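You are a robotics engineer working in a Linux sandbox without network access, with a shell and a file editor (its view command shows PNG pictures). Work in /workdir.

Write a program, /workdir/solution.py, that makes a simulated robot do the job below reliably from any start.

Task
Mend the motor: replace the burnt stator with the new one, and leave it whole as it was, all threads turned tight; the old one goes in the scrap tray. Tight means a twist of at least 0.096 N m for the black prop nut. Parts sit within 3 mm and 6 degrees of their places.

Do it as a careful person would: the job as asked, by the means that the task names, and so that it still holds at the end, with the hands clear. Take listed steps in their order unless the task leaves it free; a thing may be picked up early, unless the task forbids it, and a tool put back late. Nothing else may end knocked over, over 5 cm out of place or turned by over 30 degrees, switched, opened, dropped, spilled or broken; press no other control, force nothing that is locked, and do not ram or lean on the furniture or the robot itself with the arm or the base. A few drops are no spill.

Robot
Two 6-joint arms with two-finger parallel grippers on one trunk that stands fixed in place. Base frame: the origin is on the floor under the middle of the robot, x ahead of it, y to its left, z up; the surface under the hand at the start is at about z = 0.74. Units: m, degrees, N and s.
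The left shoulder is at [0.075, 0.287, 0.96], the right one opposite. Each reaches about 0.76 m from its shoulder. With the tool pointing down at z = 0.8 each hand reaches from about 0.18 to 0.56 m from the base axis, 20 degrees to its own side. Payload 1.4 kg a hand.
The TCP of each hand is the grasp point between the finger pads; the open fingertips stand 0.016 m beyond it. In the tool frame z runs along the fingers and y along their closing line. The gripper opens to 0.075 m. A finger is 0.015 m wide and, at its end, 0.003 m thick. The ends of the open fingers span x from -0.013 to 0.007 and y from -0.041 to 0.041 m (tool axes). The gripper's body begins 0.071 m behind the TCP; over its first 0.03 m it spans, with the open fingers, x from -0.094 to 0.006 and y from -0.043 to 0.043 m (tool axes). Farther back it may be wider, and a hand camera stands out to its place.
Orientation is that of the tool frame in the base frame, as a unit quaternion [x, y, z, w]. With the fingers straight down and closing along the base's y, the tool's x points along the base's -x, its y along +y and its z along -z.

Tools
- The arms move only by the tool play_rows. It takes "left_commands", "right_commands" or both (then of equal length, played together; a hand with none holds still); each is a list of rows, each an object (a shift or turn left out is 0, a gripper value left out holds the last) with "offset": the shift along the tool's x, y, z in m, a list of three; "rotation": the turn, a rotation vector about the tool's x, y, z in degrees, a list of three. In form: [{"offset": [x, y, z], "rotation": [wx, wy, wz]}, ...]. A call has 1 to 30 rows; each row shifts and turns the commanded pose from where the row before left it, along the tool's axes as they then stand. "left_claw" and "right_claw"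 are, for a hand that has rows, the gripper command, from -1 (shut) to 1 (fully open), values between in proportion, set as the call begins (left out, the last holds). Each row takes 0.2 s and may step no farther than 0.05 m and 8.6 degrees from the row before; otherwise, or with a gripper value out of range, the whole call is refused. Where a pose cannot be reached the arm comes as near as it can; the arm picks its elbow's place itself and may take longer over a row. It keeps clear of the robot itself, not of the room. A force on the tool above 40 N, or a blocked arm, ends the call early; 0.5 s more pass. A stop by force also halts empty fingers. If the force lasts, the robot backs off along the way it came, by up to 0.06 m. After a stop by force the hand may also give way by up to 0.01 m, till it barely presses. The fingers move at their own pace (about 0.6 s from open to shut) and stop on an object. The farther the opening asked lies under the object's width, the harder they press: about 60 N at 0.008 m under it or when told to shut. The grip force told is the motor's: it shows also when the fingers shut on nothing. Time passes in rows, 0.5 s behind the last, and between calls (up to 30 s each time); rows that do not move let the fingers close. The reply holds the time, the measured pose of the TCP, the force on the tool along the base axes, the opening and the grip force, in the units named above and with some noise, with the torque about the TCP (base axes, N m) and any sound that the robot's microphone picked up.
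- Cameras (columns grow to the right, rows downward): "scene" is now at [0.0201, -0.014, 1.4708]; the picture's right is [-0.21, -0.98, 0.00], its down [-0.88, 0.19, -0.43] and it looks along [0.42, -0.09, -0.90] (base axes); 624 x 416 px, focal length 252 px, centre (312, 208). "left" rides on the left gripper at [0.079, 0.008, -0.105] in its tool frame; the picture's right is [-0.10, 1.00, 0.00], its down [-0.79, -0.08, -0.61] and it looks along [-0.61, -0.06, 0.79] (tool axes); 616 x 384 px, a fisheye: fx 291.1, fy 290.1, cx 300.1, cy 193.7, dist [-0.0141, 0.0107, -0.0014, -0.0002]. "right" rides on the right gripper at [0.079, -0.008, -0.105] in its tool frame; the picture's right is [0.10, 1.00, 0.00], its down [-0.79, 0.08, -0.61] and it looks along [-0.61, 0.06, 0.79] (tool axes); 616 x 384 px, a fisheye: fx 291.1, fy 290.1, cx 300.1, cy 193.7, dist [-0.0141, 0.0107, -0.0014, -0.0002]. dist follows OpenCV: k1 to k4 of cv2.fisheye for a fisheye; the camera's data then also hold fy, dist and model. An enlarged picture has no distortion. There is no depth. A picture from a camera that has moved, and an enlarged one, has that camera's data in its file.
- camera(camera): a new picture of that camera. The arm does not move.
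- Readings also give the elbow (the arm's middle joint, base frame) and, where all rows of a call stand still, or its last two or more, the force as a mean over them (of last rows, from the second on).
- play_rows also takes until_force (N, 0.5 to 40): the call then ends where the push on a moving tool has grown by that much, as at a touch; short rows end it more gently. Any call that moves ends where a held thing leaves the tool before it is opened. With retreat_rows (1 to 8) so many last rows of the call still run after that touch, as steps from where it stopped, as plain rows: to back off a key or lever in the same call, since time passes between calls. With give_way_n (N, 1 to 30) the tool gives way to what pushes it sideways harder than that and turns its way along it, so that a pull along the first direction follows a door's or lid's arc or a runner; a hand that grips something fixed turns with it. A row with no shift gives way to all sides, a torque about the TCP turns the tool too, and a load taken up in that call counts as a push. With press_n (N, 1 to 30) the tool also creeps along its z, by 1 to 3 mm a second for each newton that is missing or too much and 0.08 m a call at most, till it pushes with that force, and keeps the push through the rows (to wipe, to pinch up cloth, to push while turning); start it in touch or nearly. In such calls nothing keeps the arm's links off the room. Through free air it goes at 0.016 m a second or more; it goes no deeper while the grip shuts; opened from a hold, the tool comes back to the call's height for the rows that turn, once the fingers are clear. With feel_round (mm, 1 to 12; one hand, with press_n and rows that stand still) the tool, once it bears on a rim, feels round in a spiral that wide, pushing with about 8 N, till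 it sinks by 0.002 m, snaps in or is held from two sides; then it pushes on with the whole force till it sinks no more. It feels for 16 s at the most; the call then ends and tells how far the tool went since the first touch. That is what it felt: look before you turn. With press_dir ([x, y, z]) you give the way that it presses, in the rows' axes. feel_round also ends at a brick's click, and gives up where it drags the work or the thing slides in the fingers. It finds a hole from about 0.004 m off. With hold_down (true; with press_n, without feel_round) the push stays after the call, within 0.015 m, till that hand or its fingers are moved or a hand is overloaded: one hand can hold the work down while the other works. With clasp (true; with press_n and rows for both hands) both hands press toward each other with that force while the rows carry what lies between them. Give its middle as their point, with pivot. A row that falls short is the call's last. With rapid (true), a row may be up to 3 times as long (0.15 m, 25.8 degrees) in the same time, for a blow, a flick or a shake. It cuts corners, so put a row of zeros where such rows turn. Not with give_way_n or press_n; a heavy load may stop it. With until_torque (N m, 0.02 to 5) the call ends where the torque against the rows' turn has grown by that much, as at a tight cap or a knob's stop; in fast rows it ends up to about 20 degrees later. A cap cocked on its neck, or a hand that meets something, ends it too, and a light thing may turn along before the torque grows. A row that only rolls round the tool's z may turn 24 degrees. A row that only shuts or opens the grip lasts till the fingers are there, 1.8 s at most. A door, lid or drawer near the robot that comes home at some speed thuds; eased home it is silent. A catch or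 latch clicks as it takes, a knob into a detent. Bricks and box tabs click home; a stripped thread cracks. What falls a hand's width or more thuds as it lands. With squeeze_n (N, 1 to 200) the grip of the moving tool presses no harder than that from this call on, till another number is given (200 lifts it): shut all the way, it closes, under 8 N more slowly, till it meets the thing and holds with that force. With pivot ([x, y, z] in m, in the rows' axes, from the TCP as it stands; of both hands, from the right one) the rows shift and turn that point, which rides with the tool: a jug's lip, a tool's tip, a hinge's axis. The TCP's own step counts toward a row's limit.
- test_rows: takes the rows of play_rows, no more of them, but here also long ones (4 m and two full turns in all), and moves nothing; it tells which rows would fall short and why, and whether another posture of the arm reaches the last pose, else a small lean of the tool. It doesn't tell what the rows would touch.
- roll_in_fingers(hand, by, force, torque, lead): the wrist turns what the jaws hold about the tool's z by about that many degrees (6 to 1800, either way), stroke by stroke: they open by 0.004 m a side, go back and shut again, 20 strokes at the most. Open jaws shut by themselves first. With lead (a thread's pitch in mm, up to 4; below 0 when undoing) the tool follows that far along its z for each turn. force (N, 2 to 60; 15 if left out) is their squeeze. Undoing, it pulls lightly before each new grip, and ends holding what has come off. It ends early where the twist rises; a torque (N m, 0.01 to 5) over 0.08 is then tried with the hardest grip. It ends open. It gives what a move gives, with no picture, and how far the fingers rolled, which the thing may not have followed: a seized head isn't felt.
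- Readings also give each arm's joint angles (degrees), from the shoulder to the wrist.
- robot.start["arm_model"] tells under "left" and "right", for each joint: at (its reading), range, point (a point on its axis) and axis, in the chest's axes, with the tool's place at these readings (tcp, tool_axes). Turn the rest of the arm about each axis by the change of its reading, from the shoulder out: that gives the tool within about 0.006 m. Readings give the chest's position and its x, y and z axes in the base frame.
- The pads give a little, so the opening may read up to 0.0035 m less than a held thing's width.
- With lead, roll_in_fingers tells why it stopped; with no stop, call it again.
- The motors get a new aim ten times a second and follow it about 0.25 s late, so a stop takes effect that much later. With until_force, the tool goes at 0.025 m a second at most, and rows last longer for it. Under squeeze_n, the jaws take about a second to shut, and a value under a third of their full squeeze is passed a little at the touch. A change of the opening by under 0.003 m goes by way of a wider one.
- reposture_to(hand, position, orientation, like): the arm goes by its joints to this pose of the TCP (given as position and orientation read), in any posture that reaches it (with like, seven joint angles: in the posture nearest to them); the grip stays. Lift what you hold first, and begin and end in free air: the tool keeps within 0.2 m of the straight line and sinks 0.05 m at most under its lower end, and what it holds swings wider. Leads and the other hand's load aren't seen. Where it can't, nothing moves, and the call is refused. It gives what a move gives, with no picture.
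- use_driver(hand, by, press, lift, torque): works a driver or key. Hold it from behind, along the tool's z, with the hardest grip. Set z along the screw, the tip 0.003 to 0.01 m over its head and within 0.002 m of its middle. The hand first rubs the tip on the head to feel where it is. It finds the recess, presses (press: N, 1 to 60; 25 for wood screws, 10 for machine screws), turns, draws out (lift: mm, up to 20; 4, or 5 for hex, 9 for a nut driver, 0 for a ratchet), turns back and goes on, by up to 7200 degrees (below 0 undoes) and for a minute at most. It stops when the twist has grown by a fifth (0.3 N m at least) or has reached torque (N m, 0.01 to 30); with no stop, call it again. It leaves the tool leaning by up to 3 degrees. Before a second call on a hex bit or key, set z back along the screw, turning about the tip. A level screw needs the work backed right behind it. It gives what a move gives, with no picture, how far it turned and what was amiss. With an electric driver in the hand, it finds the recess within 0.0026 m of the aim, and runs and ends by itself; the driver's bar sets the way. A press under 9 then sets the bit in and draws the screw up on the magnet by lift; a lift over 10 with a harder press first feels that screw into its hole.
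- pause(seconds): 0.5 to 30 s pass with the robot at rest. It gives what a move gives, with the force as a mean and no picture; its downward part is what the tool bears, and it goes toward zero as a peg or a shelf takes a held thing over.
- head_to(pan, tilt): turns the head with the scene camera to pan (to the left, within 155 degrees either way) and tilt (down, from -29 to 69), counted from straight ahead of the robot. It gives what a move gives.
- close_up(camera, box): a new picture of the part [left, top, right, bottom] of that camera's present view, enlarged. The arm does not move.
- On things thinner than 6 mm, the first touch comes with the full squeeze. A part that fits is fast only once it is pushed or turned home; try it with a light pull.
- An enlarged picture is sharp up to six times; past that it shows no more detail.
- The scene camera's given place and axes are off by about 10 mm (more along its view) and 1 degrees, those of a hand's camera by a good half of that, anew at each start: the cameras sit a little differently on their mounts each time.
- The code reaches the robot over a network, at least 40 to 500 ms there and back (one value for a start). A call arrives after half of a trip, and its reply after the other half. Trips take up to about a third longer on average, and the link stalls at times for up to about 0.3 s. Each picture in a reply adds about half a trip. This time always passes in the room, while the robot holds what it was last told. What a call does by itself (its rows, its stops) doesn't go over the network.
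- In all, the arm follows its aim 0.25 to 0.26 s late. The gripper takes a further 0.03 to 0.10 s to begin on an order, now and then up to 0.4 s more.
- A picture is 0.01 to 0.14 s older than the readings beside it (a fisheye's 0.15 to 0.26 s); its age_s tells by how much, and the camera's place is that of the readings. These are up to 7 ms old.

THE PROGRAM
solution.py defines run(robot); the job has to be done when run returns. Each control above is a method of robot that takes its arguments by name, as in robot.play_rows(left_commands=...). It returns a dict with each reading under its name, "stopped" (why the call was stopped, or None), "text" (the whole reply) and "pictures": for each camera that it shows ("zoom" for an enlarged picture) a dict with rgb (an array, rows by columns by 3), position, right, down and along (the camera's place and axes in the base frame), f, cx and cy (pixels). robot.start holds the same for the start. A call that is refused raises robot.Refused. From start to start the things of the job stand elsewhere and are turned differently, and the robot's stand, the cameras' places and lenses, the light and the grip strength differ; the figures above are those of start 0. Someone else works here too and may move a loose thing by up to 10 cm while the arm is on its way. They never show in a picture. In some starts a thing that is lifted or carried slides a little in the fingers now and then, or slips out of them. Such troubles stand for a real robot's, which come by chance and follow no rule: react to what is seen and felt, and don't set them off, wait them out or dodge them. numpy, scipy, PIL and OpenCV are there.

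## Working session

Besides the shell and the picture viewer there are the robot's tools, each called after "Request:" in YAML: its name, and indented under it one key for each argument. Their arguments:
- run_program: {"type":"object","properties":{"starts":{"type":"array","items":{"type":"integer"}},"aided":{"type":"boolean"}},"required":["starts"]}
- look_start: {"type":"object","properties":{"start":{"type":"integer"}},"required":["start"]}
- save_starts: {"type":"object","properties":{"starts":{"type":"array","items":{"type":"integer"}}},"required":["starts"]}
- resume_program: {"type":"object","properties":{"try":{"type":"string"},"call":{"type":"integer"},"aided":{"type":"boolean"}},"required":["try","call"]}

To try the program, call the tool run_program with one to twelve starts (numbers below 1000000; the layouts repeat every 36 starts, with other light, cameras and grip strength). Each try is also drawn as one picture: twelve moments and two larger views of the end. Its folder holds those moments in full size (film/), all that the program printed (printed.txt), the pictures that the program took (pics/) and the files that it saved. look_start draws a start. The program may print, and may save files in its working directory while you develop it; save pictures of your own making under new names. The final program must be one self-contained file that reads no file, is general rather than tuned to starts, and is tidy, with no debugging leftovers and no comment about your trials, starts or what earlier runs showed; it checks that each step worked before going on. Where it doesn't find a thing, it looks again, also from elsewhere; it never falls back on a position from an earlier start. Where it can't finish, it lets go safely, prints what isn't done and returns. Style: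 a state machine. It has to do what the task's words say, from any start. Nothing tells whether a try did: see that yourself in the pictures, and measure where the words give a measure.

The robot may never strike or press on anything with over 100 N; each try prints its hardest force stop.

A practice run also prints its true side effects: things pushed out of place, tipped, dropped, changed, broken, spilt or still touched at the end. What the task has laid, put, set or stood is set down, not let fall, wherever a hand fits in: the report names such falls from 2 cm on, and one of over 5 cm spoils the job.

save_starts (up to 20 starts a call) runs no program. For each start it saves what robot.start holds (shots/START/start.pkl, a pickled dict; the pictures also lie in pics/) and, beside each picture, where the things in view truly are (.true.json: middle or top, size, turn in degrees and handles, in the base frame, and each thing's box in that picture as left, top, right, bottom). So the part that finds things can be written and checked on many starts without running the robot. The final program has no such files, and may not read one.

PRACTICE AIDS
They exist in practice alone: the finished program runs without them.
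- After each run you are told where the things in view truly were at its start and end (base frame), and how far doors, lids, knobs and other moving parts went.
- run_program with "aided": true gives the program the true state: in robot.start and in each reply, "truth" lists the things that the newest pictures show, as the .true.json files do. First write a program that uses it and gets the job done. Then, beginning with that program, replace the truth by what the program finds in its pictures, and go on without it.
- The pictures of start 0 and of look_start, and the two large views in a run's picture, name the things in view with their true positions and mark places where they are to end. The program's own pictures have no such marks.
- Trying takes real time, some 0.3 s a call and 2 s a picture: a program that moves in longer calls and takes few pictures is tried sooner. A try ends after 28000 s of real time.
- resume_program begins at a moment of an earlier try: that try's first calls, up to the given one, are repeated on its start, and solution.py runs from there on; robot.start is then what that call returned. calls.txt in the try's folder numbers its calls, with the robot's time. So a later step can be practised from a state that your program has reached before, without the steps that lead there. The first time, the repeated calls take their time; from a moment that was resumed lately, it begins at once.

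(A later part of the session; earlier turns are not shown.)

```bash
cd /workdir/dev; cat src/b_model.py src/c_vision.py
```

```text
# ---------------------------------------------------------------- what the robot and the things look like

TABLE = 0.74
TRUNK_FRONT = 0.145
OPENING, PLAY = 0.075, 0.016
PAD = pose((0, 0, 0.01))

# The outline of one finger in tool axes, y counted from its pad: up the pad's edge, down the back.
FINGER = np.array([(-38.8, 0, -32), (-16.9, 0, 1.9), (-4.5, 0, 15.5), (5.6, 0, 15.4),
                   (6.7, 2.5, 16), (6.7, 7.5, -12.2), (7, 18.9, -40)]) / 1000
FINGER_ROOT = box((-60, 7), (0, 32), (-71,))
PALM = box((-94, 12), (-75, 75), (-68, -100))
WRIST = box((-94, 60), (-60, 60), (-100, -290))

# The room that the hand takes up: each finger from its tip to its root, the gripper's body, the camera.
FINGER_ROOM = [box((-17, 7), (0, 6), (2, 16)), box((-39, 7), (0, 16), (-32, 2)), box((-60, 7), (0, 32), (-71, -32))]
BODY_ROOM = [box((-94, 8), (-45, 45), (-71, -200)), box((0, 94), (-24, 24), (-92, -125))]

# A convex piece of a thing. Its outline shows in the named colour; a solid one hides those after it.
Piece = namedtuple("Piece", "colour body solid", defaults=[True])


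def both_fingers(points, opening):
    return [(points + (0, opening / 2, 0)) * (1, sign, 1) for sign in (1, -1)]


def rim(radius, height):
    return Piece("any", revolved((radius, height)), False)


def around(count, body):
    return [body @ rot("z", 360 * k / count) for k in range(count)]


def placed(frame, pieces):
    return [piece._replace(body=carried(frame, piece.body)) for piece in pieces]


def unmarked(pieces):
    """The same pieces, there only to hide what lies behind them."""
    return [piece._replace(colour=None) for piece in pieces]


def rounded(corner, half_length, half_width):
    return np.vstack([corner + spot for spot in box((-half_length, half_length), (-half_width, half_width), (0,))])


BLADE = np.array([point for r, half, high, low in (
    (11, 6.8, 8.7, 3.3), (25, 9.3, 8.9, 3.3), (40, 11.5, 8.9, 3.3), (55, 12.9, 8.2, 3.5), (85, 11, 7.2, 4.4),
    (100, 8, 6.6, 4.8), (115, 2.4, 6, 5.1)) for point in ((r, half, high), (r, -half, low))]) / 1000
SPINNER = [Piece("any", revolved((9.05, 0.4), (9.05, 9.3), (7.15, 15), (2.25, 20)))]
NUT = [rim(3.15, 12), Piece("any", revolved((11.5, 12))), Piece("any", revolved((11.7, 3.25), (11.7, 11)))]
COLLAR = [rim(3.2, 9), Piece("any", revolved((9, 0), (9.4, 0.3), (9.4, 8.5), (8.9, 9)))]
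PROPELLER = [rim(3.15, 10), Piece("any", revolved((11, 10))), Piece(None, box((-13, 13), (-6, 6), (3, 8))),
             *(Piece("any", blade) for blade in around(2, BLADE)), Piece("any", revolved((11, 0.6), (11, 9.5)))]
BELL = [rim(3.2, 22), rim(7, 22), Piece(None, revolved((7.3, 14), (7.3, 22))),
        *(Piece("any", spoke) for spoke in around(6, box((6, 20.5), (-2, 2), (15.2, 17.7)))),
        rim(18.1, 13.9), Piece("any", revolved((21, 0.3), (21, 13.3)), False),
        Piece(None, revolved((21, 8.3), (21, 13.3))), Piece("red", revolved((21, 5), (21, 8))),
        Piece(None, revolved((21, 0), (21, 5)))]
TOOTH = box((17.4,), (-3.8, 3.8), (0.6, 12.4))
WINDINGS = np.vstack(around(12, np.vstack([box((15.6,), (-3, 3), (14.6,)), TOOTH[1::2]])))
STATOR = [rim(7.3, 14.5), Piece("any", revolved((9.9, 14.5))), Piece("any", WINDINGS),
          *(Piece("any", tooth, False) for tooth in around(12, TOOTH))]
TRAY = [Piece("yellow", rounded(revolved((5, 0), (8, 21), (7.5, 24), count=16), 40, 40))]
BASE = [Piece(None, revolved((20, 39), (20, 46))), Piece(None, revolved((15, 16), (15, 40))),
        Piece("blue", rounded(revolved((2, 14), (1.85, 14.8), (1.4, 15.4), (0.8, 15.85), (0, 16), count=8), 63, 48))]
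POST_TOP, SHAFT_TOP = 0.0675, 0.116
TRAY_FLOOR = 0.004
THREAD_PITCH, THREAD_LENGTH = 0.001, 0.006
STROKE = 120


def bare_shaft(start):
    """What stands of the shaft and of the stator's post above a height."""
    shaft = Piece("any", revolved((3, np.clip(1000 * start, 67.5, 114)), (3, 114), (1.8, 116)))
    post = Piece("any", revolved((7, min(1000 * start, 64.5)), (7, 64.5), (5.7, 67.5)))
    return [piece for piece, top in ((shaft, SHAFT_TOP), (post, POST_TOP)) if start < top]


class Thing:
    """A thing of the job. Lengths are given in mm; its frame lies in the middle of its underside.

    period: the turn after which it looks the same, 0 if it is round. seat: its height on the stand.
    width and foot: how wide it is where the fingers take it, and how far up that begins.
    gates: its heights at which its bore meets the end of the shaft or of the post.
    home: how it was turned on the old motor. known: whether it still stands at its frame.
    doubts: how often in a row the hand's camera has looked for it in vain.
    """

    def __init__(self, name, pieces, colour, size, period=0, seat=0, width=0, foot=0, gates=(116,)):
        self.name, self.pieces, self.colour, self.period = name, pieces, colour, period
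        self.size, self.gates = np.array(size) / 1000, np.array(gates) / 1000
        self.seat, self.width, self.foot = seat / 1000, (width or size[1]) / 1000, foot / 1000
        self.is_round = period < 90
        self.points = lattice(self.size, self.is_round)
        self.frame = pose((TABLE + self.seat) * UP)
        self.home, self.known, self.doubts = None, False, 0

    @property
    def bodies(self):
        return [piece.body for piece in self.pieces]

    def middle(self, frame):
        return carried(frame, self.size[2] / 2 * UP)

    def holds(self, lean):
        """Poses in the thing's frame at which the tool, leaning so far, can grip it."""
        height = self.foot + 0.0015 - (carried(inverse(PAD), FINGER) @ tool_axes(0, lean)[2]).min()
        step = self.period if self.period in (30, 180) else 15
        return [pose(height * UP, tool_axes(yaw, lean)) @ inverse(PAD) for yaw in range(0, 360, step)]

    def turns(self, frame, step=7.5):
        """The frame, turned through all the looks that the thing has."""
        return [turned(frame, wrapped(yaw, self.period or 360)) for yaw in np.arange(0, self.period or 1, step)]


# ---------------------------------------------------------------- pictures

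# How far a guessed pose may be off, along its x, y and z in m and about them in radians,
# and by how many pixels shade and blur may swell the outline.
FREE = (0.015, 0.015, 0.012, 0.04, 0.04, 0.1, 0.01)
STANDING = (0.004, 0.004, 0.0004, 0.01, 0.01, 0.08, 1.5)
SLID = (0.003, 0.003, 0.003, 0.15, 0.15, 0.15, 0.7)
ON_SHAFT = (0.0004, 0.0004, 0.005, 0.005, 0.005, 0.1, 1.0)
MOUNTED = (0.01, 0.01, 0.01, 0.007, 0.007, 0.007, 0.01)
# A patch of pixels wider than the strokes of the lettering on the stand.
LETTERS = cv2.getStructuringElement(cv2.MORPH_ELLIPSE, (15, 15))


def ramp(values, low, high):
    return np.clip((values - low) / (high - low), 0, 1)


def sample(image, pixels):
    """Values of an image at pixel positions of any shape."""
    flat = np.asarray(pixels, np.float32).reshape(-1, 2)
    padded = np.resize(flat, (len(flat) // 1024 + 1, 1024, 2))
    values = cv2.remap(image, padded, None, cv2.INTER_LINEAR, borderMode=cv2.BORDER_REPLICATE)
    return values.reshape(-1, *image.shape[2:])[:len(flat)].reshape(*pixels.shape[:-1], *image.shape[2:])


def camera_pose(picture):
    return pose(picture["position"], turn(turn_vector(np.c_[picture["right"], picture["down"], picture["along"]])))


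def mat_colour(rgb):
    r, g, b = np.moveaxis(rgb + 4, 2, 0)
    mat = (r * b < 0.79 * g * g) & (r * b > 0.45 * g * g) & (r < g) & (b < 1.1 * g) & (g > 45) & (g < 250)
    return np.median(rgb[mat if mat.mean() > 0.01 else g > 0] + 1, axis=0)


class View:
    """An undistorted picture, with its colours taken relative to the green mat's."""

    def __init__(self, picture, green=None):
        self.rgb = cv2.GaussianBlur(np.asarray(picture["rgb"], np.float32), (0, 0), 0.7)
        self.size = np.array(self.rgb.shape[1::-1])
        self.f = picture["f"]
        self.centre = np.array([picture["cx"], picture["cy"]]) - 0.5
        self.camera = camera_pose(picture)
        self.green = mat_colour(self.rgb[::4, ::4]) if green is None else green
        self.colours = self.rgb / self.green
        self.maps = {}
        self.hidden = self.cover([])
        self.picture = picture  #DEV

    def map(self, name):
        """An image that is high where the picture has the named colour."""
        if name not in self.maps:
            r, g, b = np.moveaxis(self.colours, 2, 0)
            light = (r + g + b) / 3
            self.maps[name] = {
                "mat": lambda: ramp(np.hypot(r + b - 2 * g, 0.8 * (r - b)) / (light + 0.05), 0.30, 0.12),
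                "grey": lambda: (1 - self.map("mat")) / 2,
                "pale": lambda: r > 0.95 * b,
                "black": lambda: 0.75 - light,
                "blue": lambda: cv2.morphologyEx(2 * np.maximum(b - np.maximum(g, 0.9 * r), 0), cv2.MORPH_CLOSE, LETTERS),
                "red": lambda: np.maximum(r - 1.4 * g - 2 * np.maximum(g - b, 0), 0) / (0.5 * r + 0.3),
                "orange": lambda: np.maximum(np.minimum(r - 1.5 * g, 2.5 * (g - b)), 0),
                "yellow": lambda: np.maximum(g - 1.3 * b - np.maximum(r - 1.9 * g, 0), 0),
                "dark": lambda: -np.minimum(light, 1.2),
                "any": lambda: np.log(self.colours + 0.1) @ (1.2 * np.eye(3) - 0.2),
            }[name]().astype(np.float32)
        return self.maps[name]

    def slopes(self, name, scale):
        """How a colour's map changes to the right and downward, over about scale pixels."""
        if (name, scale) not in self.maps:
            smooth = cv2.GaussianBlur(self.map(name), (0, 0), 0.8 * scale)
            self.maps[name, scale] = [2.5 * scale * np.gradient(smooth, axis=axis) for axis in (1, 0)]
        return self.maps[name, scale]

    def pixels(self, points):
        """Where points given in the camera's axes show."""
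        return points[..., :2] / np.maximum(points[..., 2:], 1e-3) * self.f + self.centre

    def rays(self, pixels):
        flat = (np.asarray(pixels, float) - self.centre) / self.f
        return np.concatenate([flat, np.ones_like(flat[..., :1])], axis=-1)

    def shows(self, pixels, margin=2):
        return np.all((pixels >= margin) & (pixels <= self.size - 1 - margin), axis=-1)

    def cover(self, bodies, grow=0, mask=None):
        """Mask of what convex bodies, given in the camera's axes, cover."""
        mask = np.zeros(self.rgb.shape[:2], np.uint8) if mask is None else mask
        for body in bodies:
            hull = cv2.convexHull(np.clip(self.pixels(body), -9999, 9999).round().astype(np.int32))
            cv2.fillConvexPoly(mask, hull, 1)
            if grow:
                cv2.polylines(mask, [hull], True, 1, 2 * grow)
        return mask

    def hide(self, frame, bodies, grow=4):
        """Leave out of account what lies behind bodies given in a frame."""
        self.cover([carried(inverse(self.camera) @ frame, body) for body in bodies], grow, self.hidden)


def outline(view, frame, body, spacing=4.0):
    """Points of a convex body that lie on its outline, with their pixels and outward normals."""
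    seen = carried(frame, body)
    pixels = view.pixels(seen)
    first = cv2.convexHull(pixels.astype(np.float32), returnPoints=False)[:, 0]
    second = np.roll(first, -1)
    sides = pixels[second] - pixels[first]
    ends = np.r_[0, np.cumsum(np.linalg.norm(sides, axis=1))]
    marks = np.linspace(0, ends[-1], int(np.clip(ends[-1] / spacing, 24, 240)), endpoint=False)
    side = np.searchsorted(ends, marks, side="right") - 1
    share = (marks - ends[side]) / np.diff(ends)[side]
    a, b = first[side], second[side]
    share = share * seen[a, 2] / (share * seen[a, 2] + (1 - share) * seen[b, 2])
    points = body[a] + share[:, None] * (body[b] - body[a])
    return points, view.pixels(carried(frame, points)), unit(sides[side, ::-1] * [1, -1])


def contours(view, frame, pieces):
    """What shows of each piece's outline: its colour, points, pixels and normals."""
    hidden = view.hidden.copy()
    for colour, body, solid in pieces:
        if colour:
            points, pixels, normals = outline(view, frame, body)
            keep = sample(hidden, pixels) == 0
            yield colour, points[keep], pixels[keep], normals[keep]
        if solid:
            view.cover([carried(frame, body)], 2, hidden)


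def nearest_edges(view, colour, pixels, normals, reach):
    """How far out along each normal the named colour ends, and how clearly it does."""
    steps = np.arange(-reach - 1, reach + 1.01, 0.5)
    line = pixels[:, None] + steps[None, :, None] * normals[:, None]
    across = (normals[:, ::-1] * [1, -1])[:, None]
    values = sum(sample(view.map(colour), line + k * across) for k in (-1, 0, 1)) / 3
    fall = values[:, :-4] - values[:, 4:]
    if fall.ndim == 3:
        fall = np.linalg.norm(fall, axis=2)
    steps = steps[2:-2]
    peaks = (fall[:, 1:-1] >= fall[:, :-2]) & (fall[:, 1:-1] > fall[:, 2:])
    merit = peaks * np.sqrt(np.maximum(fall[:, 1:-1], 0)) * np.exp(-0.5 * (steps[1:-1] / reach) ** 2)
    best, rows = merit.argmax(axis=1) + 1, np.arange(len(pixels))
    before, at, after = fall[rows, best - 1], fall[rows, best], fall[rows, best + 1]
    shift = np.clip(0.25 * (after - before) / np.maximum(2 * at - before - after, 1e-6), -0.25, 0.25)
    return steps[best] + shift, at * (merit.max(axis=1) > 0)


def fit(view, frame, drawing, slack, reaches, shift=(0, 0)):
    """Move a frame, given in the camera's axes, till its contours lie on the picture's edges.

    drawing(frame) yields the contours; slack is how far the frame may be off, and shift is a first
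    move in pixels. Returns the frame and the share of the contours' points that met an edge.
    """
    spread = np.diag(np.square(slack))
    ray = view.rays(view.pixels(frame[:3, 3]) + shift)
    across = np.c_[np.eye(2), -ray[:2]]
    rows = np.c_[across @ frame[:3, :3], np.zeros((2, 4))]
    total = -spread @ rows.T @ np.linalg.solve(rows @ spread @ rows.T, across @ frame[:3, 3])
    frame, prior = nudged(frame, total[:6]), np.linalg.inv(spread)
    for reach in reaches:
        found = []
        for colour, points, pixels, normals in drawing(frame):
            keep = view.shows(pixels)
            if keep.any():
                points, pixels, normals = points[keep], pixels[keep], normals[keep]
                gaps, strength = nearest_edges(view, colour, pixels, normals, reach)
                found.append((points, pixels + gaps[:, None] * normals, normals, ramp(strength, 0.03, 0.13)))
        if not found:
            return frame, 0.0
        points, edges, normals, trust = (np.concatenate(column) for column in zip(*found))
        for scale in np.maximum(np.array([1.0, 0.5, 0.3, 0.2]) * reach, 0.6):
            seen = carried(frame, points)
            gaps = ((edges - view.pixels(seen)) * normals).sum(axis=1) - total[6]
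            slope = np.c_[normals, -(normals * seen[:, :2]).sum(axis=1) / seen[:, 2]]
            slope = slope * view.f / seen[:, 2:] @ frame[:3, :3]
            rows = np.c_[slope, np.cross(points, slope), np.ones(len(points))]
            weighted = rows.T * (trust / (1 + (gaps / scale) ** 2) ** 2) / 4
            step = np.linalg.solve(weighted @ rows + prior, weighted @ gaps - prior @ total)
            frame, total = nudged(frame, step[:6]), total + step
    met = (np.abs(gaps) < np.maximum(0.0004 * view.f / seen[:, 2], 1.5)) & (trust > 0.3)
    view.last = (view.pixels(carried(frame, points)), edges, met)  #DEV
    return frame, met.sum() / max(len(met), 24)


def best_shifts(view, drawn, reach, count=3):
    """The shifts in pixels, within reach, that best lay drawn contours on edges, each with its merit."""
    step = max(1, round(reach / 18))
    grid = np.arange(-reach, reach + 1, step, dtype=np.float32)
    shifts = np.stack(np.meshgrid(grid, grid), axis=-1).reshape(-1, 1, 2)
    merit = np.zeros(len(shifts), np.float32)
    for colour, _, pixels, normals in drawn:
        if len(pixels):
            spots, normals = shifts + pixels[::2].astype(np.float32), normals[::2].astype(np.float32)
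            dx, dy = (np.atleast_3d(sample(image, spots)) for image in view.slopes(colour, step))
            fall = -dx * normals[:, :1] - dy * normals[:, 1:]
            fall = np.linalg.norm(fall, axis=2) if fall.shape[2] > 1 else fall[..., 0]
            askew = np.linalg.norm(dx * normals[:, 1:] - dy * normals[:, :1], axis=2)
            merit += (np.tanh(np.maximum(fall - 1.5 * askew, 0) / 0.1) * view.shows(spots)).sum(axis=1)
    peaks = np.flatnonzero(merit == cv2.dilate(merit.reshape(len(grid), -1), np.ones((5, 5))).ravel())
    return [(merit[k], shifts[k, 0]) for k in peaks[np.argsort(-merit[peaks])[:count]]]


def locate(view, pieces, guesses, reach, slack):
    """The pose, within reach of one of the guesses, at which pieces best fit a view, and how well."""
    def drawing(frame):
        return contours(view, frame, pieces)

    starts = []
    for guess in guesses:
        frame = inverse(view.camera) @ guess
        pixels = max(reach * view.f / max(frame[2, 3], 0.05), 2)
        starts += [(merit, shift, frame) for merit, shift in best_shifts(view, drawing(frame), pixels)]
    starts.sort(key=lambda start: -start[0])
    frame, share = max((fit(view, frame, drawing, slack, (10, 5, 3, 2), shift) for _, shift, frame in starts[:3]),
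                       key=lambda result: result[1])
    fit(view, frame, drawing, [1e-6] * 6 + [slack[6]], (2,))  #DEV
    return view.camera @ frame, share


def coloured(view, thing, frame, colour, level=0.15):
    """The share of a thing's picture that has a colour."""
    inside = view.cover([carried(inverse(view.camera) @ frame, body) for body in thing.bodies]) > view.hidden
    return (view.map(colour)[inside] > level).sum() / max(inside.sum(), 1)


CELL = 0.0025
FIELD = np.stack(np.meshgrid(np.arange(0.1, 0.85, CELL), np.arange(-0.55, 0.55, CELL), [TABLE], indexing="ij"), -1)[:, :, 0]


def cell_of(points):
    """The column and the row of the table's cell under each point."""
    return ((points[..., :2] - FIELD[0, 0, :2]) / CELL)[..., ::-1]


def from_above(view, image, height=0.0):
    """An image of a view laid out over the table's cells; 0 where the view doesn't show them."""
    pixels = view.pixels(carried(inverse(view.camera), FIELD + height * UP))
    return sample(np.float32(image) * (view.hidden == 0), pixels) * view.shows(pixels)


def footprint(thing, yaw, margin=0.0):
    """A filter over the cells that a thing covers, with a margin round it."""
    half = thing.size[:2] / 2 + margin
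    ticks = np.arange(-int(np.hypot(*half) / CELL), int(np.hypot(*half) / CELL) + 1) * CELL
    spots = np.abs(np.stack(np.meshgrid(ticks, ticks, indexing="ij"), -1) @ rot("z", yaw)[:2, :2]) / half
    return np.float32((np.linalg.norm(spots, axis=2) if thing.is_round else spots.max(axis=2)) <= 1)


def disc(radius):
    return cv2.getStructuringElement(cv2.MORPH_ELLIPSE, (2 * round(radius / CELL) + 1,) * 2)


def likely_places(view, thing, count=3):
    """Poses at which a patch of a thing's colour and shape lies on the mat, the likeliest first."""
    height = min(thing.size[2], 0.012)
    patch = from_above(view, ramp(view.map(thing.colour), 0.05, 0.25), height)
    other = from_above(view, 1 - view.map("mat"), height)
    mat = 0.5 + from_above(view, view.map("mat") - 0.5, height)
    yaws = [0] if thing.is_round else np.arange(0, thing.period, 5)
    scores = []
    for yaw in yaws:
        inside, near, far = (footprint(thing, yaw, margin) for margin in (0, 0.007, 0.02))
        ring = (cv2.filter2D(mat, -1, far) - cv2.filter2D(mat, -1, near)) / (far.sum() - near.sum())
        tinted, filled = (np.abs(cv2.filter2D(image, -1, inside)) / inside.sum() for image in (patch, other))
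        scores.append(np.sqrt(tinted * filled) * ramp(ring, 0.15, 0.9))
    score, best = np.max(scores, axis=0), np.argmax(scores, axis=0)
    for _ in range(count):
        cell = np.unravel_index(score.argmax(), score.shape)
        if score[cell] < 0.2:
            return
        log("likely", thing.name, FIELD[cell][:2], yaws[best[cell]], round(float(score[cell]), 2))  #DEV
        yield pose(FIELD[cell], rot("z", yaws[best[cell]]))
        score[np.linalg.norm(FIELD - FIELD[cell], axis=2) < max(thing.size[0] / 2, 0.03)] = 0


def recognise(view, thing, guesses, reach, slack, least=0.62):
    """The pose of a thing near one of the guesses and how well it fits, or (None, 0) if it isn't there."""
    frame, share = locate(view, thing.pieces, guesses, reach, slack)
    log("recognise", thing.name, "q%.2f c%.2f" % (share, coloured(view, thing, frame, thing.colour)), (frame[:3, 3] * 1000).round(1), "d", ((frame - guesses[0])[:3, 3] * 1000).round(1), "yaw %.1f tilt %.1f" % (heading(frame), tilt(frame))); show(view, thing.name); dev_case(view, thing.name, guesses, reach, slack, frame)  #DEV
    return (frame, share) if share > least and coloured(view, thing, frame, thing.colour) > 0.08 else (None, 0)


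def find(view, thing, least):
    """The pose of a thing that may lie anywhere on the mat, or None."""
    matches = [recognise(view, thing, thing.turns(guess) if thing.is_round else [guess], 0.012, FREE, least)
               for guess in likely_places(view, thing)]
    frame, _ = max(matches, key=lambda match: match[1], default=(None, 0))
    if frame is None:
        return None
    eye = view.camera[:3, 3]
    ray = frame[:3, 3] - eye
    return pose(eye + ray * (TABLE - eye[2]) / ray[2], rot("z", heading(frame)))
```

```bash
cd /workdir/dev; cat src/d_arm.py src/e_bench.py
```

```text
# ---------------------------------------------------------------- the arms

class Trouble(Exception):
    """A step did not work."""


JOINT_RANGE = np.array([(-148, 173), (-88, 118), (2, 175), (-88, 88), (2, 178), (-118, 118)])
REST_PLACES = {"left": (0.20, 0.24, 1.02), "right": (0.22, -0.40, 1.02)}
TRAVEL_HEIGHT = TABLE + 0.155
STILL = {"offset": [0, 0, 0]}


def between(start, end, step, degrees):
    """Tool poses from start to end, a row apart, that keep the pads on a straight line."""
    first, last = (np.r_[(tool @ PAD)[:3, 3], Rotation.from_matrix(tool[:3, :3] @ DOWN).as_euler("ZYX")]
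                   for tool in (start, end))
    way = last - first
    count = int(max(np.linalg.norm(way[:3]) / step, np.degrees(np.abs(way[3:]).sum()) / degrees)) + 1
    return [pose(at[:3], Rotation.from_euler("ZYX", at[3:]).as_matrix() @ DOWN) @ inverse(PAD)
            for at in np.linspace(first, last, count + 1)[1:]]


class Arm:
    """One arm with its gripper and camera.

    read and aim are the tool's pose as the motors tell it and as it is commanded; tool is its true
    pose, as far as the camera has shown it. hold is the tool's pose in the frame of the held thing.
    """

    def __init__(self, robot, readings, side):
        self.robot, self.readings, self.side = robot, readings, side
        self.sign = 1 if side == "right" else -1
        self.shoulder = pose((0.06, -0.3 * self.sign, 0.96))
        self.lens = robot.start["pictures"][side]
        self.mount = inverse(camera_pose(self.lens)) @ self.read
        self.shift, self.twist = np.zeros(3), np.eye(3)
        self.aim = self.read
        self.held = self.hold = self.green = None
        self.calibrated = self.resting = self.shut = self.snapped = False

    def reading(self, name):
        return self.readings[f"{self.side}_{name}"]

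    @property
    def read(self):
        return pose(self.reading("position"), Rotation.from_quat(self.reading("orientation")).as_matrix())

    @property
    def tool(self):
        return pose(self.read[:3, 3] + self.shift, self.twist @ self.read[:3, :3])

    @property
    def camera(self):
        return self.tool @ inverse(self.mount)

    @property
    def load(self):
        """The frame of the held thing."""
        return self.tool @ inverse(self.hold)

    @property
    def tips(self):
        """The height of the fingertips."""
        return carried(self.tool, np.vstack(both_fingers(FINGER, self.width)))[:, 2].min()

    @property
    def width(self):
        return self.reading("gripper_width")

    @property
    def push(self):
        return self.reading("mean force")[2]

    def as_read(self, tool):
        return pose(tool[:3, 3] - self.shift, self.twist.T @ tool[:3, :3])

    def learn(self, tool):
        """Take note of where the tool truly is now."""
        self.shift, self.twist = tool[:3, 3] - self.read[:3, 3], tool[:3, :3] @ self.read[:3, :3].T

    # ---- reach

    def posture(self, aim):
        """The wrist's roll at a pose, the degrees left to the nearest joint limit, and the length to spare."""
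        wrist = carried(aim, (-0.044, 0, -0.1663)) - self.shoulder[:3, 3]
        swing = np.degrees(np.arctan2(wrist[1], wrist[0]))
        local = rot("z", -swing) @ aim[:3, :3] @ DOWN
        pitch = np.arctan2(local[0, 2], local[2, 2])
        sway, roll = -np.arcsin(local[1, 2]), np.arctan2(local[1, 0], local[1, 1])
        out, up = np.hypot(*wrist[:2]) + 0.074 * np.sin(pitch) - 0.02, wrist[2] + 0.074 * np.cos(pitch)
        upper, fore, span = 0.264, 0.25224, np.hypot(out, up)
        bend = np.arccos(np.clip((span ** 2 - upper ** 2 - fore ** 2) / (2 * upper * fore), -1, 1))
        lift = np.arctan2(out, up) - np.arctan2(fore * np.sin(bend), upper + fore * np.cos(bend))
        lift, elbow, pitch, sway, roll = np.degrees([lift, bend + 0.2402, pitch, sway, roll])
        angles = np.array([self.sign * swing, lift, elbow, pitch - lift - elbow + 180, 90 - self.sign * sway, roll])
        return roll, np.minimum(angles - JOINT_RANGE[:, 0], JOINT_RANGE[:, 1] - angles).min(), upper + fore - span

    def strain(self, tool):
        """How awkward a pose is for the arm: 0 at ease, about 1 near its limits, infinite beyond them."""
        roll, margin, spare = self.posture(self.as_read(tool))
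        if margin < 3 or spare < 0.004 or abs(roll) > 108:
            return np.inf
        return max(1 - margin / 15, 0) ** 2 + max(1 - spare / 0.035, 0) ** 2 + 0.3 * (roll / 100) ** 2

    def within_reach(self, aim):
        """The aim, drawn toward the shoulder where that brings it within reach."""
        inward = unit((self.shoulder - aim)[:3, 3] * (1, 1, 0))
        for way in np.arange(0, 0.06, 0.002):
            nearer = pose(way * inward) @ aim
            _, margin, spare = self.posture(nearer)
            if margin > 1 and spare > 0.002:
                return nearer
        return aim

    # ---- moves

    def play(self, rows, opening=None, **options):
        """Play rows and check how they went; True if the stop on torque that was asked for ended them."""
        options[f"{self.side}_commands"] = rows
        if opening is not None:
            options[f"{self.side}_claw"] = float(np.clip(2 * opening / OPENING - 1, -1, 1))
            self.shut = opening == 0
        reply = self.robot.play_rows(**options)
        self.readings.update({f"{self.side}_mean force": reply[f"{self.side}_contact_force"], **reply})
        self.resting = False
        self.snapped |= "snap" in reply["text"]
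        log_call(self, "play", options, reply)  #DEV
        stopped = reply["stopped"] or ("the pose is out of reach" if "out of reach" in reply["text"] else "")
        if stopped:
            self.aim = self.read
        if self.held and self.width < 0.7 * self.held.width:
            lost, self.held = self.held, None
            lost.frame = levelled(self.load)
            raise Trouble(f"the {lost.name} is no longer in the fingers")
        if stopped and not ("until_torque" in options and "torque" in stopped):
            raise Trouble(f"the {self.side} arm stopped: {stopped}")
        return bool(stopped)

    def drive(self, aims=(), step=0.03, rest=3, wait=0, **options):
        """Wait for some rows, move the commanded pose through aims, and rest for some rows."""
        rows = [STILL] * wait
        for aim in aims:
            for waypoint in between(self.aim, aim, step, 20 if options.get("rapid") else 8.2):
                change = inverse(self.aim) @ waypoint
                offset, spin = change[:3, 3].round(4), np.degrees(turn_vector(change[:3, :3])).round(1)
                self.aim = nudged(self.aim, np.r_[offset, np.radians(spin)])
                rows.append({"offset": offset.tolist(), "rotation": spin.tolist()})
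        rows += [STILL] * rest
        return any(self.play(rows[first:first + 30], **options) for first in range(0, len(rows), 30))

    def rise(self, height, **options):
        self.drive([self.within_reach(raised(self.aim, height))], **options)

    def way_up(self, aim):
        """Aims that lead from a pose up to the height at which the hand clears the work."""
        climb = max(TRAVEL_HEIGHT - self.shift[2] - (aim @ PAD)[2, 3], 0)
        top = raised(aim, climb)
        if climb > 0.04:
            top[0, 3] = max(top[0, 3], TRUNK_FRONT + 0.09)
        return [self.within_reach(stage) for stage in (aim, raised(aim, min(climb, 0.04)), top)]

    def travel(self, tool, **options):
        self.drive(self.way_up(self.aim)[1:] + self.way_up(self.as_read(tool))[::-1], **options)

    def withdraw(self):
        """Bring the hand back beside the trunk, clear of the work and of the head's view."""
        if not self.resting:
            self.drive(self.way_up(self.aim)[1:] + [pose(REST_PLACES[self.side], tool_axes(-20))])
            self.resting = True

    def settle(self, tool, aside=0.001, height=0.001):
        """Bring the tool to a pose near by, adding to the command what the joints' friction holds back."""
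        aim = self.as_read(tool)
        if distance(aim, self.read) < 0.003 and abs((aim - self.read)[2, 3]) < 0.007:
            aim = pose((self.aim - self.read)[:3, 3]) @ aim
        for count in range(7):
            error = ((tool - self.tool) @ PAD)[:3, 3]
            level = abs(error[2]) < height
            if level and np.hypot(*error[:2]) < aside and (count or angle(tool, self.tool) < 1.5):
                return
            if count:
                aim = pose(error * (0.6, 0.6, 0 if level else 0.9)) @ aim
            self.drive([aim], step=0.008, rest=2)
            if np.linalg.norm((self.aim - self.read)[:3, 3]) > 0.01:
                self.drive([self.read])
                raise Trouble(f"something is in the way of the {self.side} hand")

    def probe(self, way, force, step=0.0015, lead=0.0, over=None, free=None):
        """Creep up by way, or down if it is negative; True if that force held the hand back and it eased off.

        The first lead of the way is gone in one move. With over, the tool is kept above that pose.
        free is the push that is read without any touch.
        """
        sign, start = np.sign(way), self.read[2, 3]
        free = self.push if free is None else free
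        stride = max(lead, step)
        while sign * (self.read[2, 3] - start) < abs(way):
            height = self.read[2, 3]
            aside = np.zeros(2) if over is None else 0.4 * ((over - self.tool) @ PAD)[:2, 3]
            self.drive([pose((*aside, sign * stride)) @ self.aim], step=0.004, rest=2)
            lag = (self.read - self.aim)[2, 3]
            stuck = sign * (self.read[2, 3] - height) < stride - 0.3 * step
            if sign * (free - self.push) > (force if stuck else force + 3) or abs(lag) > 0.015:
                self.drive([raised(self.aim, lag)], rest=2)
                return True
            stride = step
        return False

    def shut_on(self, thing, squeeze=200):
        self.drive(rest=2, opening=0, squeeze_n=squeeze)
        if abs(self.width - thing.width) > 0.0018:
            raise Trouble(f"the fingers shut to {self.width * 1000:.1f} mm, which is not the {thing.name}'s width")

    def take(self, thing):
        """Note that the shut fingers now carry the thing."""
        self.held, self.hold, thing.known = thing, inverse(thing.frame) @ self.tool, False

    def let_go(self):
        if self.held:
            self.held.frame, self.held.known = levelled(self.load), True
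            self.held = None
        self.drive(rest=1, opening=self.width + PLAY)

    # ---- the hand's camera

    def look(self, point, radius, with_load=False):
        """An enlarged view of what lies within radius of a point, with the hand and its load hidden."""
        ray = carried(inverse(self.camera), point)
        half = int(np.clip(self.lens["f"] * np.arctan2(radius, np.linalg.norm(ray)), 90, 190))
        middle = unit(ray[:2]) * np.arctan2(np.hypot(*ray[:2]), ray[2]) * self.lens["f"]
        size = np.array(self.lens["rgb"].shape[1::-1])
        middle = np.clip(middle + (self.lens["cx"], self.lens["cy"]), half, size - half).round()
        part = [int(edge) for edge in np.r_[middle - half, middle + half]]
        view = View(self.robot.close_up(camera=self.side, box=part)["pictures"]["zoom"], self.green)
        view.camera = self.camera
        halves = (np.vstack([FINGER[1:6], FINGER[5] * (1, 0, 1)]), np.vstack([FINGER[[0, 1, 5, 6]], FINGER_ROOT]))
        view.hide(self.tool, [PALM, *(body for half in halves for body in both_fingers(half, self.width))])
        if self.held and not with_load:
            view.hide(self.load, self.held.bodies, 6)
        return view

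    def find_fingers(self):
        """Learn how the camera sits on the hand from how the open fingers show in it; True if they did."""
        view = self.look(carried(self.tool, (0, 0, -0.003)), 0.062)

        def drawing(frame):
            for sign, corners in zip((1, -1), both_fingers(FINGER, self.width)):
                sides = np.tile(np.diff(corners, axis=0), (12, 1))
                points = np.tile(corners[:-1], (12, 1)) + np.repeat(np.linspace(0.1, 0.9, 12), 6)[:, None] * sides
                pixels = view.pixels(carried(frame, points))
                along = unit(view.pixels(carried(frame, points + 0.01 * sign * sides)) - pixels)
                yield "dark", points, pixels, along[:, ::-1] * (1, -1)

        guesses = [pose((0, 0, depth)) @ self.mount for depth in np.linspace(-0.016, 0.016, 7)]
        frame, share = max((fit(view, guess, drawing, MOUNTED, (10, 5, 3, 2), shift)
                            for guess in guesses for _, shift in best_shifts(view, drawing(guess), 40, 1)),
                           key=lambda result: result[1])
        log("fingers", self.side, round(share, 2), (frame - self.mount)[:3, 3] * 1000); fit(view, frame, drawing, [1e-6] * 7, (2,)); show(view, "fingers")  #DEV
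        if share > 0.8:
            self.mount = frame
        return share > 0.8


# ---------------------------------------------------------------- the bench, and plans for moving things on it

# To move a thing: the arm takes it with the tool at hold in the thing's frame, and brings it to goal.
Move = namedtuple("Move", "cost arm thing hold goal")
# A thing may be put at frame, turned by any of the spins.
Place = namedtuple("Place", "cost frame spins")
NO_MOVE = Move(np.inf, None, None, None, None)
LEANS = (-40, -30, -20, -10, 0, 5, 10, 15, 20, 25, 30, 35, 40, 43, 46, 49)
REGRIP_COST = 1.5


def nearness(gaps, least, ample):
    """The cost of gaps: none where they are ample, 1 where they are least, and rising steeply under that."""
    return np.sum(np.maximum((ample - gaps) / (ample - least), 0) ** 2 + 10 * np.maximum(1 - gaps / least, 0) ** 2)


def gaps_to(boxes, points):
    """How far each box, whose sides lie along the axes, is from the nearest of some points."""
    low, high = np.min(boxes, axis=1, keepdims=True), np.max(boxes, axis=1, keepdims=True)
    return np.linalg.norm(np.clip(points, low, high) - points, axis=2).min(axis=1, initial=1.0)


class Bench:
    """What is known of the table and the things on it."""

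    def __init__(self):
        self.stand = Thing("motor stand", BASE, "blue", (130, 100, 16), period=180)
        self.tray = Thing("scrap tray", TRAY, "yellow", (96, 96, 24), period=90)
        self.tray.points = self.tray.points[np.abs(self.tray.points[:, :2]).max(axis=1) > 0.044]
        stator = dict(size=(35, 35, 15), period=30, seat=46, width=33.8, foot=0.5, gates=(116, 67.5))
        self.burnt = Thing("burnt stator", STATOR, "black", **stator)
        self.new = Thing("new stator", STATOR, "orange", **stator)
        self.bell = Thing("bell", BELL, "grey", (42, 42, 22), period=60, seat=54, width=40.7, foot=1.5, gates=(102,))
        self.propeller = Thing("propeller", PROPELLER, "grey", (230, 25, 10), period=180, seat=76, width=20.7)
        self.collar = Thing("collar", COLLAR, "orange", (19, 19, 9), seat=86, width=17.5)
        self.nut = Thing("prop nut", NUT, "black", (24, 24, 12), seat=95, width=22.7, foot=1)
        self.spinner = Thing("spinner", SPINNER, "red", (18, 18, 20), seat=108, width=16.8)
        outer = [self.bell, self.propeller, self.collar, self.nut, self.spinner]
        self.stack, self.mended = [self.burnt, *outer], [self.new, *outer]
        # Things that are easily told apart come first, so that they aren't taken for the others.
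        self.things = [self.stand, self.tray, self.spinner, self.new, self.collar, self.propeller, self.bell,
                       self.burnt, self.nut]
        for part in self.stack:
            part.known = True
        self.mat = np.zeros(FIELD.shape[:2], np.uint8)
        self.walls = np.zeros((0, 3))

    @property
    def known(self):
        return [thing for thing in self.things if thing.known]

    @property
    def scrapped(self):
        return self.burnt.known and self.burnt not in self.stack and self.in_tray(self.burnt.frame)

    def found(self, thing, frame):
        """Note where a thing stands now, turned no more than its looks demand; what it bears has gone along."""
        change = wrapped(heading(frame) - heading(thing.frame), thing.period) if thing.period else 0
        frame = pose(frame[:3, 3], rot("z", heading(thing.frame) + change))
        borne = self.stack if thing is self.stand else [self.burnt] if thing is self.tray and self.scrapped else []
        for part in borne:
            part.frame = frame @ inverse(thing.frame) @ part.frame
        thing.frame, thing.known = frame, True

    def unstack(self):
        """Note that the top part has come off the shaft, and how it was turned on the old motor."""
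        part = self.stack.pop()
        if part.home is None:
            part.home = heading(inverse(self.stand.frame) @ part.frame)
            self.new.home = self.burnt.home

    def seat(self, part):
        return raised(turned(self.stand.frame, part.home or 0), part.seat)

    def standoff(self, part):
        """How far a part on the shaft stands above its seat."""
        return part.frame[2, 3] - TABLE - part.seat

    def sits_well(self, part):
        if part is self.nut:
            return self.standoff(part) < THREAD_LENGTH + 0.002
        askew = wrapped(heading(inverse(self.seat(part)) @ part.frame), part.period) if part.period else 0
        return self.standoff(part) < 0.0016 and abs(askew) < 4

    def seats(self, thing):
        """A part's seat as it was and, at a cost, the turns of it that look the same."""
        return [Place(0, self.seat(thing), [0]),
                Place(0 if thing is self.new else 1, self.seat(thing), range(0, 360, thing.period or 30))]

    def tray_places(self):
        return [Place(20 * np.linalg.norm(spot), self.tray.frame @ pose(spot + TRAY_FLOOR * UP), range(0, 360, 15))
                for spot in box((-8, 0, 8), (-8, 0, 8), (0,))]

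    def on_shaft(self, frame):
        return distance(frame, self.stand.frame) < 0.01

    def in_tray(self, frame):
        return np.abs((inverse(self.tray.frame) @ frame)[:2, 3]).max() < 0.03

    def pieces_above(self, thing):
        """The pieces of the motor above one of its things, from the top down, in that thing's frame."""
        start = self.stack[-1].frame[2, 3] + self.stack[-1].size[2] - TABLE if self.stack else self.burnt.seat
        pieces = placed(self.stand.frame, bare_shaft(start))
        for part in itertools.takewhile(lambda part: part is not thing, reversed(self.stack)):
            pieces += placed(part.frame, unmarked(part.pieces) if part is self.propeller else part.pieces)
        return placed(inverse(thing.frame), pieces)

    # ---- the table

    def chart(self, view):
        """Note where a view from the head shows the mat, and what stands up behind it."""
        for thing in self.known:
            view.hide(thing.frame, [thing.points])
        green = np.uint8(from_above(view, view.map("mat")) > 0.9)
        _, labels, sizes, _ = cv2.connectedComponentsWithStats(cv2.morphologyEx(green, cv2.MORPH_OPEN, disc(0.008)))
        green = np.uint8(labels == 1 + sizes[1:, cv2.CC_STAT_AREA].argmax())
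        self.mat = green
        pale = np.uint8(from_above(view, view.map("pale")) > 0.5) & (1 - green)
        pale = cv2.morphologyEx(pale, cv2.MORPH_OPEN, disc(0.02))
        nearer = FIELD[..., :2] - 0.012 * unit(FIELD[..., :2] - view.camera[:2, 3])
        foot = FIELD[::3, ::3][(pale & sample(green, cell_of(nearer)))[::3, ::3] > 0]
        self.walls = np.vstack([foot + height * UP for height in np.arange(0.01, 0.3, 0.04)])
        dump("chart", (view.picture, self.mat, foot))  #DEV

    def places(self, thing, arms, taken=()):
        """Frames on the bare mat at which to lay a thing within the arms' reach, each with a cost."""
        free = self.mat.copy()
        for other, frame in [(other, other.frame) for other in self.known if other is not thing] + list(taken):
            cv2.fillConvexPoly(free, cv2.convexHull(np.int32(cell_of(carried(frame, other.points)).round())), 0)
        room = cv2.distanceTransform(free, cv2.DIST_L2, 5) * CELL
        cost = 2 * np.linalg.norm(FIELD - self.stand.frame[:3, 3], axis=2) + ramp(FIELD[..., 0], 0.29, 0.2)
        for arm in arms:
            cost += (np.maximum(np.linalg.norm((FIELD - arm.shoulder[:3, 3])[..., :2], axis=2) - 0.42, 0) / 0.12) ** 2
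        found = []
        for yaw in [0] if thing.is_round else range(0, 180, 10):
            margin = cv2.erode(room, np.uint8(footprint(thing, yaw)))
            ample = 0.035 if thing.is_round else 0.02
            costs = np.where(margin > 0.006, cost + 2 * ramp(margin, ample, 0) ** 2, np.inf)
            for _ in range(8 if thing.is_round else 2):
                cell = np.unravel_index(costs.argmin(), costs.shape)
                found.append(Place(costs[cell], pose(FIELD[cell], rot("z", yaw)), range(0, 360, 15 if thing.is_round else 180)))
                costs[np.linalg.norm(FIELD - FIELD[cell], axis=2) < 0.03] = np.inf
        return found

    # ---- plans

    def efforts(self, arm, thing, place):
        """A function that tells how hard it is for an arm to have a thing at a place, from the tool's pose."""
        points = np.vstack([self.walls] + [carried(other.frame, other.points) for other in self.known
                                           if other is not thing])
        away = np.linalg.norm(points[:, :2] - place[:2, 3], axis=1)
        points = points[(away < 0.2) & (away >= (0.025 if self.on_shaft(place) else 0))]
        lift = TABLE + SHAFT_TOP + 0.012 - place[2, 3] if self.on_shaft(place) else 0.025
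        fingers = [room for one in FINGER_ROOM for room in both_fingers(one, thing.width + PLAY)]
        sight_line = np.linspace(inverse(arm.mount)[:3, 3], PAD[:3, 3], 8)[1:-1, None]
        known = {}

        def crowding(tool):
            near, corners = carried(inverse(tool), points), carried(tool, np.vstack(BODY_ROOM))
            near = near[np.all(np.abs(near[:, :2]) < (0.125, 0.08), axis=1)]
            return (nearness(gaps_to(fingers, near), 0.003, 0.012) / 2
                    + nearness(gaps_to(BODY_ROOM, near), 0.012, 0.03)
                    + nearness(corners[:, 2].min() - TABLE, 0.006, 0.02)
                    + nearness(corners[:, 0].min() - arm.shift[0] - TRUNK_FRONT, 0.012, 0.03)
                    + 0.5 * (gaps_to(sight_line, near).min() < 0.014))

        def effort(tool):
            key = (tool * 1000).round().astype(int).tobytes()
            if key not in known:
                strain = max(arm.strain(tool), arm.strain(raised(tool, lift)))
                known[key] = strain if strain == np.inf else strain + crowding(tool)
            return known[key]

        return effort

    def easiest(self, arm, thing, frame, places):
        """The easiest move by which an arm brings a thing from a frame to one of the places."""
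        if arm.held is thing:
            holds = [(0, arm.hold)]
        else:
            effort = self.efforts(arm, thing, frame)
            steepest = 25 if any(self.on_shaft(place.frame) for place in places) else 90
            holds = sorted((((lean / 30) ** 2 + effort(frame @ hold), hold) for lean in LEANS if abs(lean) <= steepest
                            for hold in thing.holds(lean)), key=lambda entry: entry[0])
        best = NO_MOVE
        for place in sorted(places, key=lambda place: place.cost):
            effort = self.efforts(arm, thing, place.frame)
            for (hold_cost, hold), spin in itertools.product(holds, place.spins):
                if place.cost + hold_cost + 0.05 >= best.cost:
                    break
                goal = turned(place.frame, spin)
                cost = place.cost + hold_cost + effort(goal @ hold)
                if cost < best.cost:
                    best = Move(cost, arm, thing, hold, goal)
        return best

    def plan_aside(self, arm, thing):
        """How to lay a part of the motor aside, leaving room for the propeller if that is still to come."""
        taken = []
        if self.propeller in self.stack and thing is not self.propeller:
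            taken = [(self.propeller, self.plan_aside(arm, self.propeller).goal)]
        return self.easiest(arm, thing, thing.frame, self.places(thing, [arm], taken))

    def plan(self, thing, places, takers, givers):
        """The first move that gets a thing to one of the places, at once or by way of a place on the mat."""
        moves = [self.easiest(arm, thing, thing.frame, places) for arm in takers if arm in givers]
        for taker, giver in itertools.product(takers, givers):
            if min(move.cost for move in moves) > REGRIP_COST + 0.5:
                first = self.easiest(taker, thing, thing.frame, self.places(thing, {taker, giver}))
                if first.arm:
                    second = self.easiest(giver, thing, first.goal, places)
                    moves.append(first._replace(cost=first.cost + REGRIP_COST + second.cost))
        return min(moves, key=lambda move: move.cost)

    def plan_strokes(self, arm):
        """The tool's pose on the nut in the middle of a stroke of the wrist."""
        nut = self.nut
        effort = self.efforts(arm, nut, nut.frame)
        sweep = [turned(nut.frame, yaw) for yaw in np.linspace(-STROKE / 2, STROKE / 2, 4)]
        return min((Move((lean / 20) ** 2 + max(effort(frame @ hold) for frame in sweep), arm, nut, hold, nut.frame)
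                    for lean in range(-10, 30, 5) for hold in nut.holds(lean)), key=lambda move: move.cost)
```

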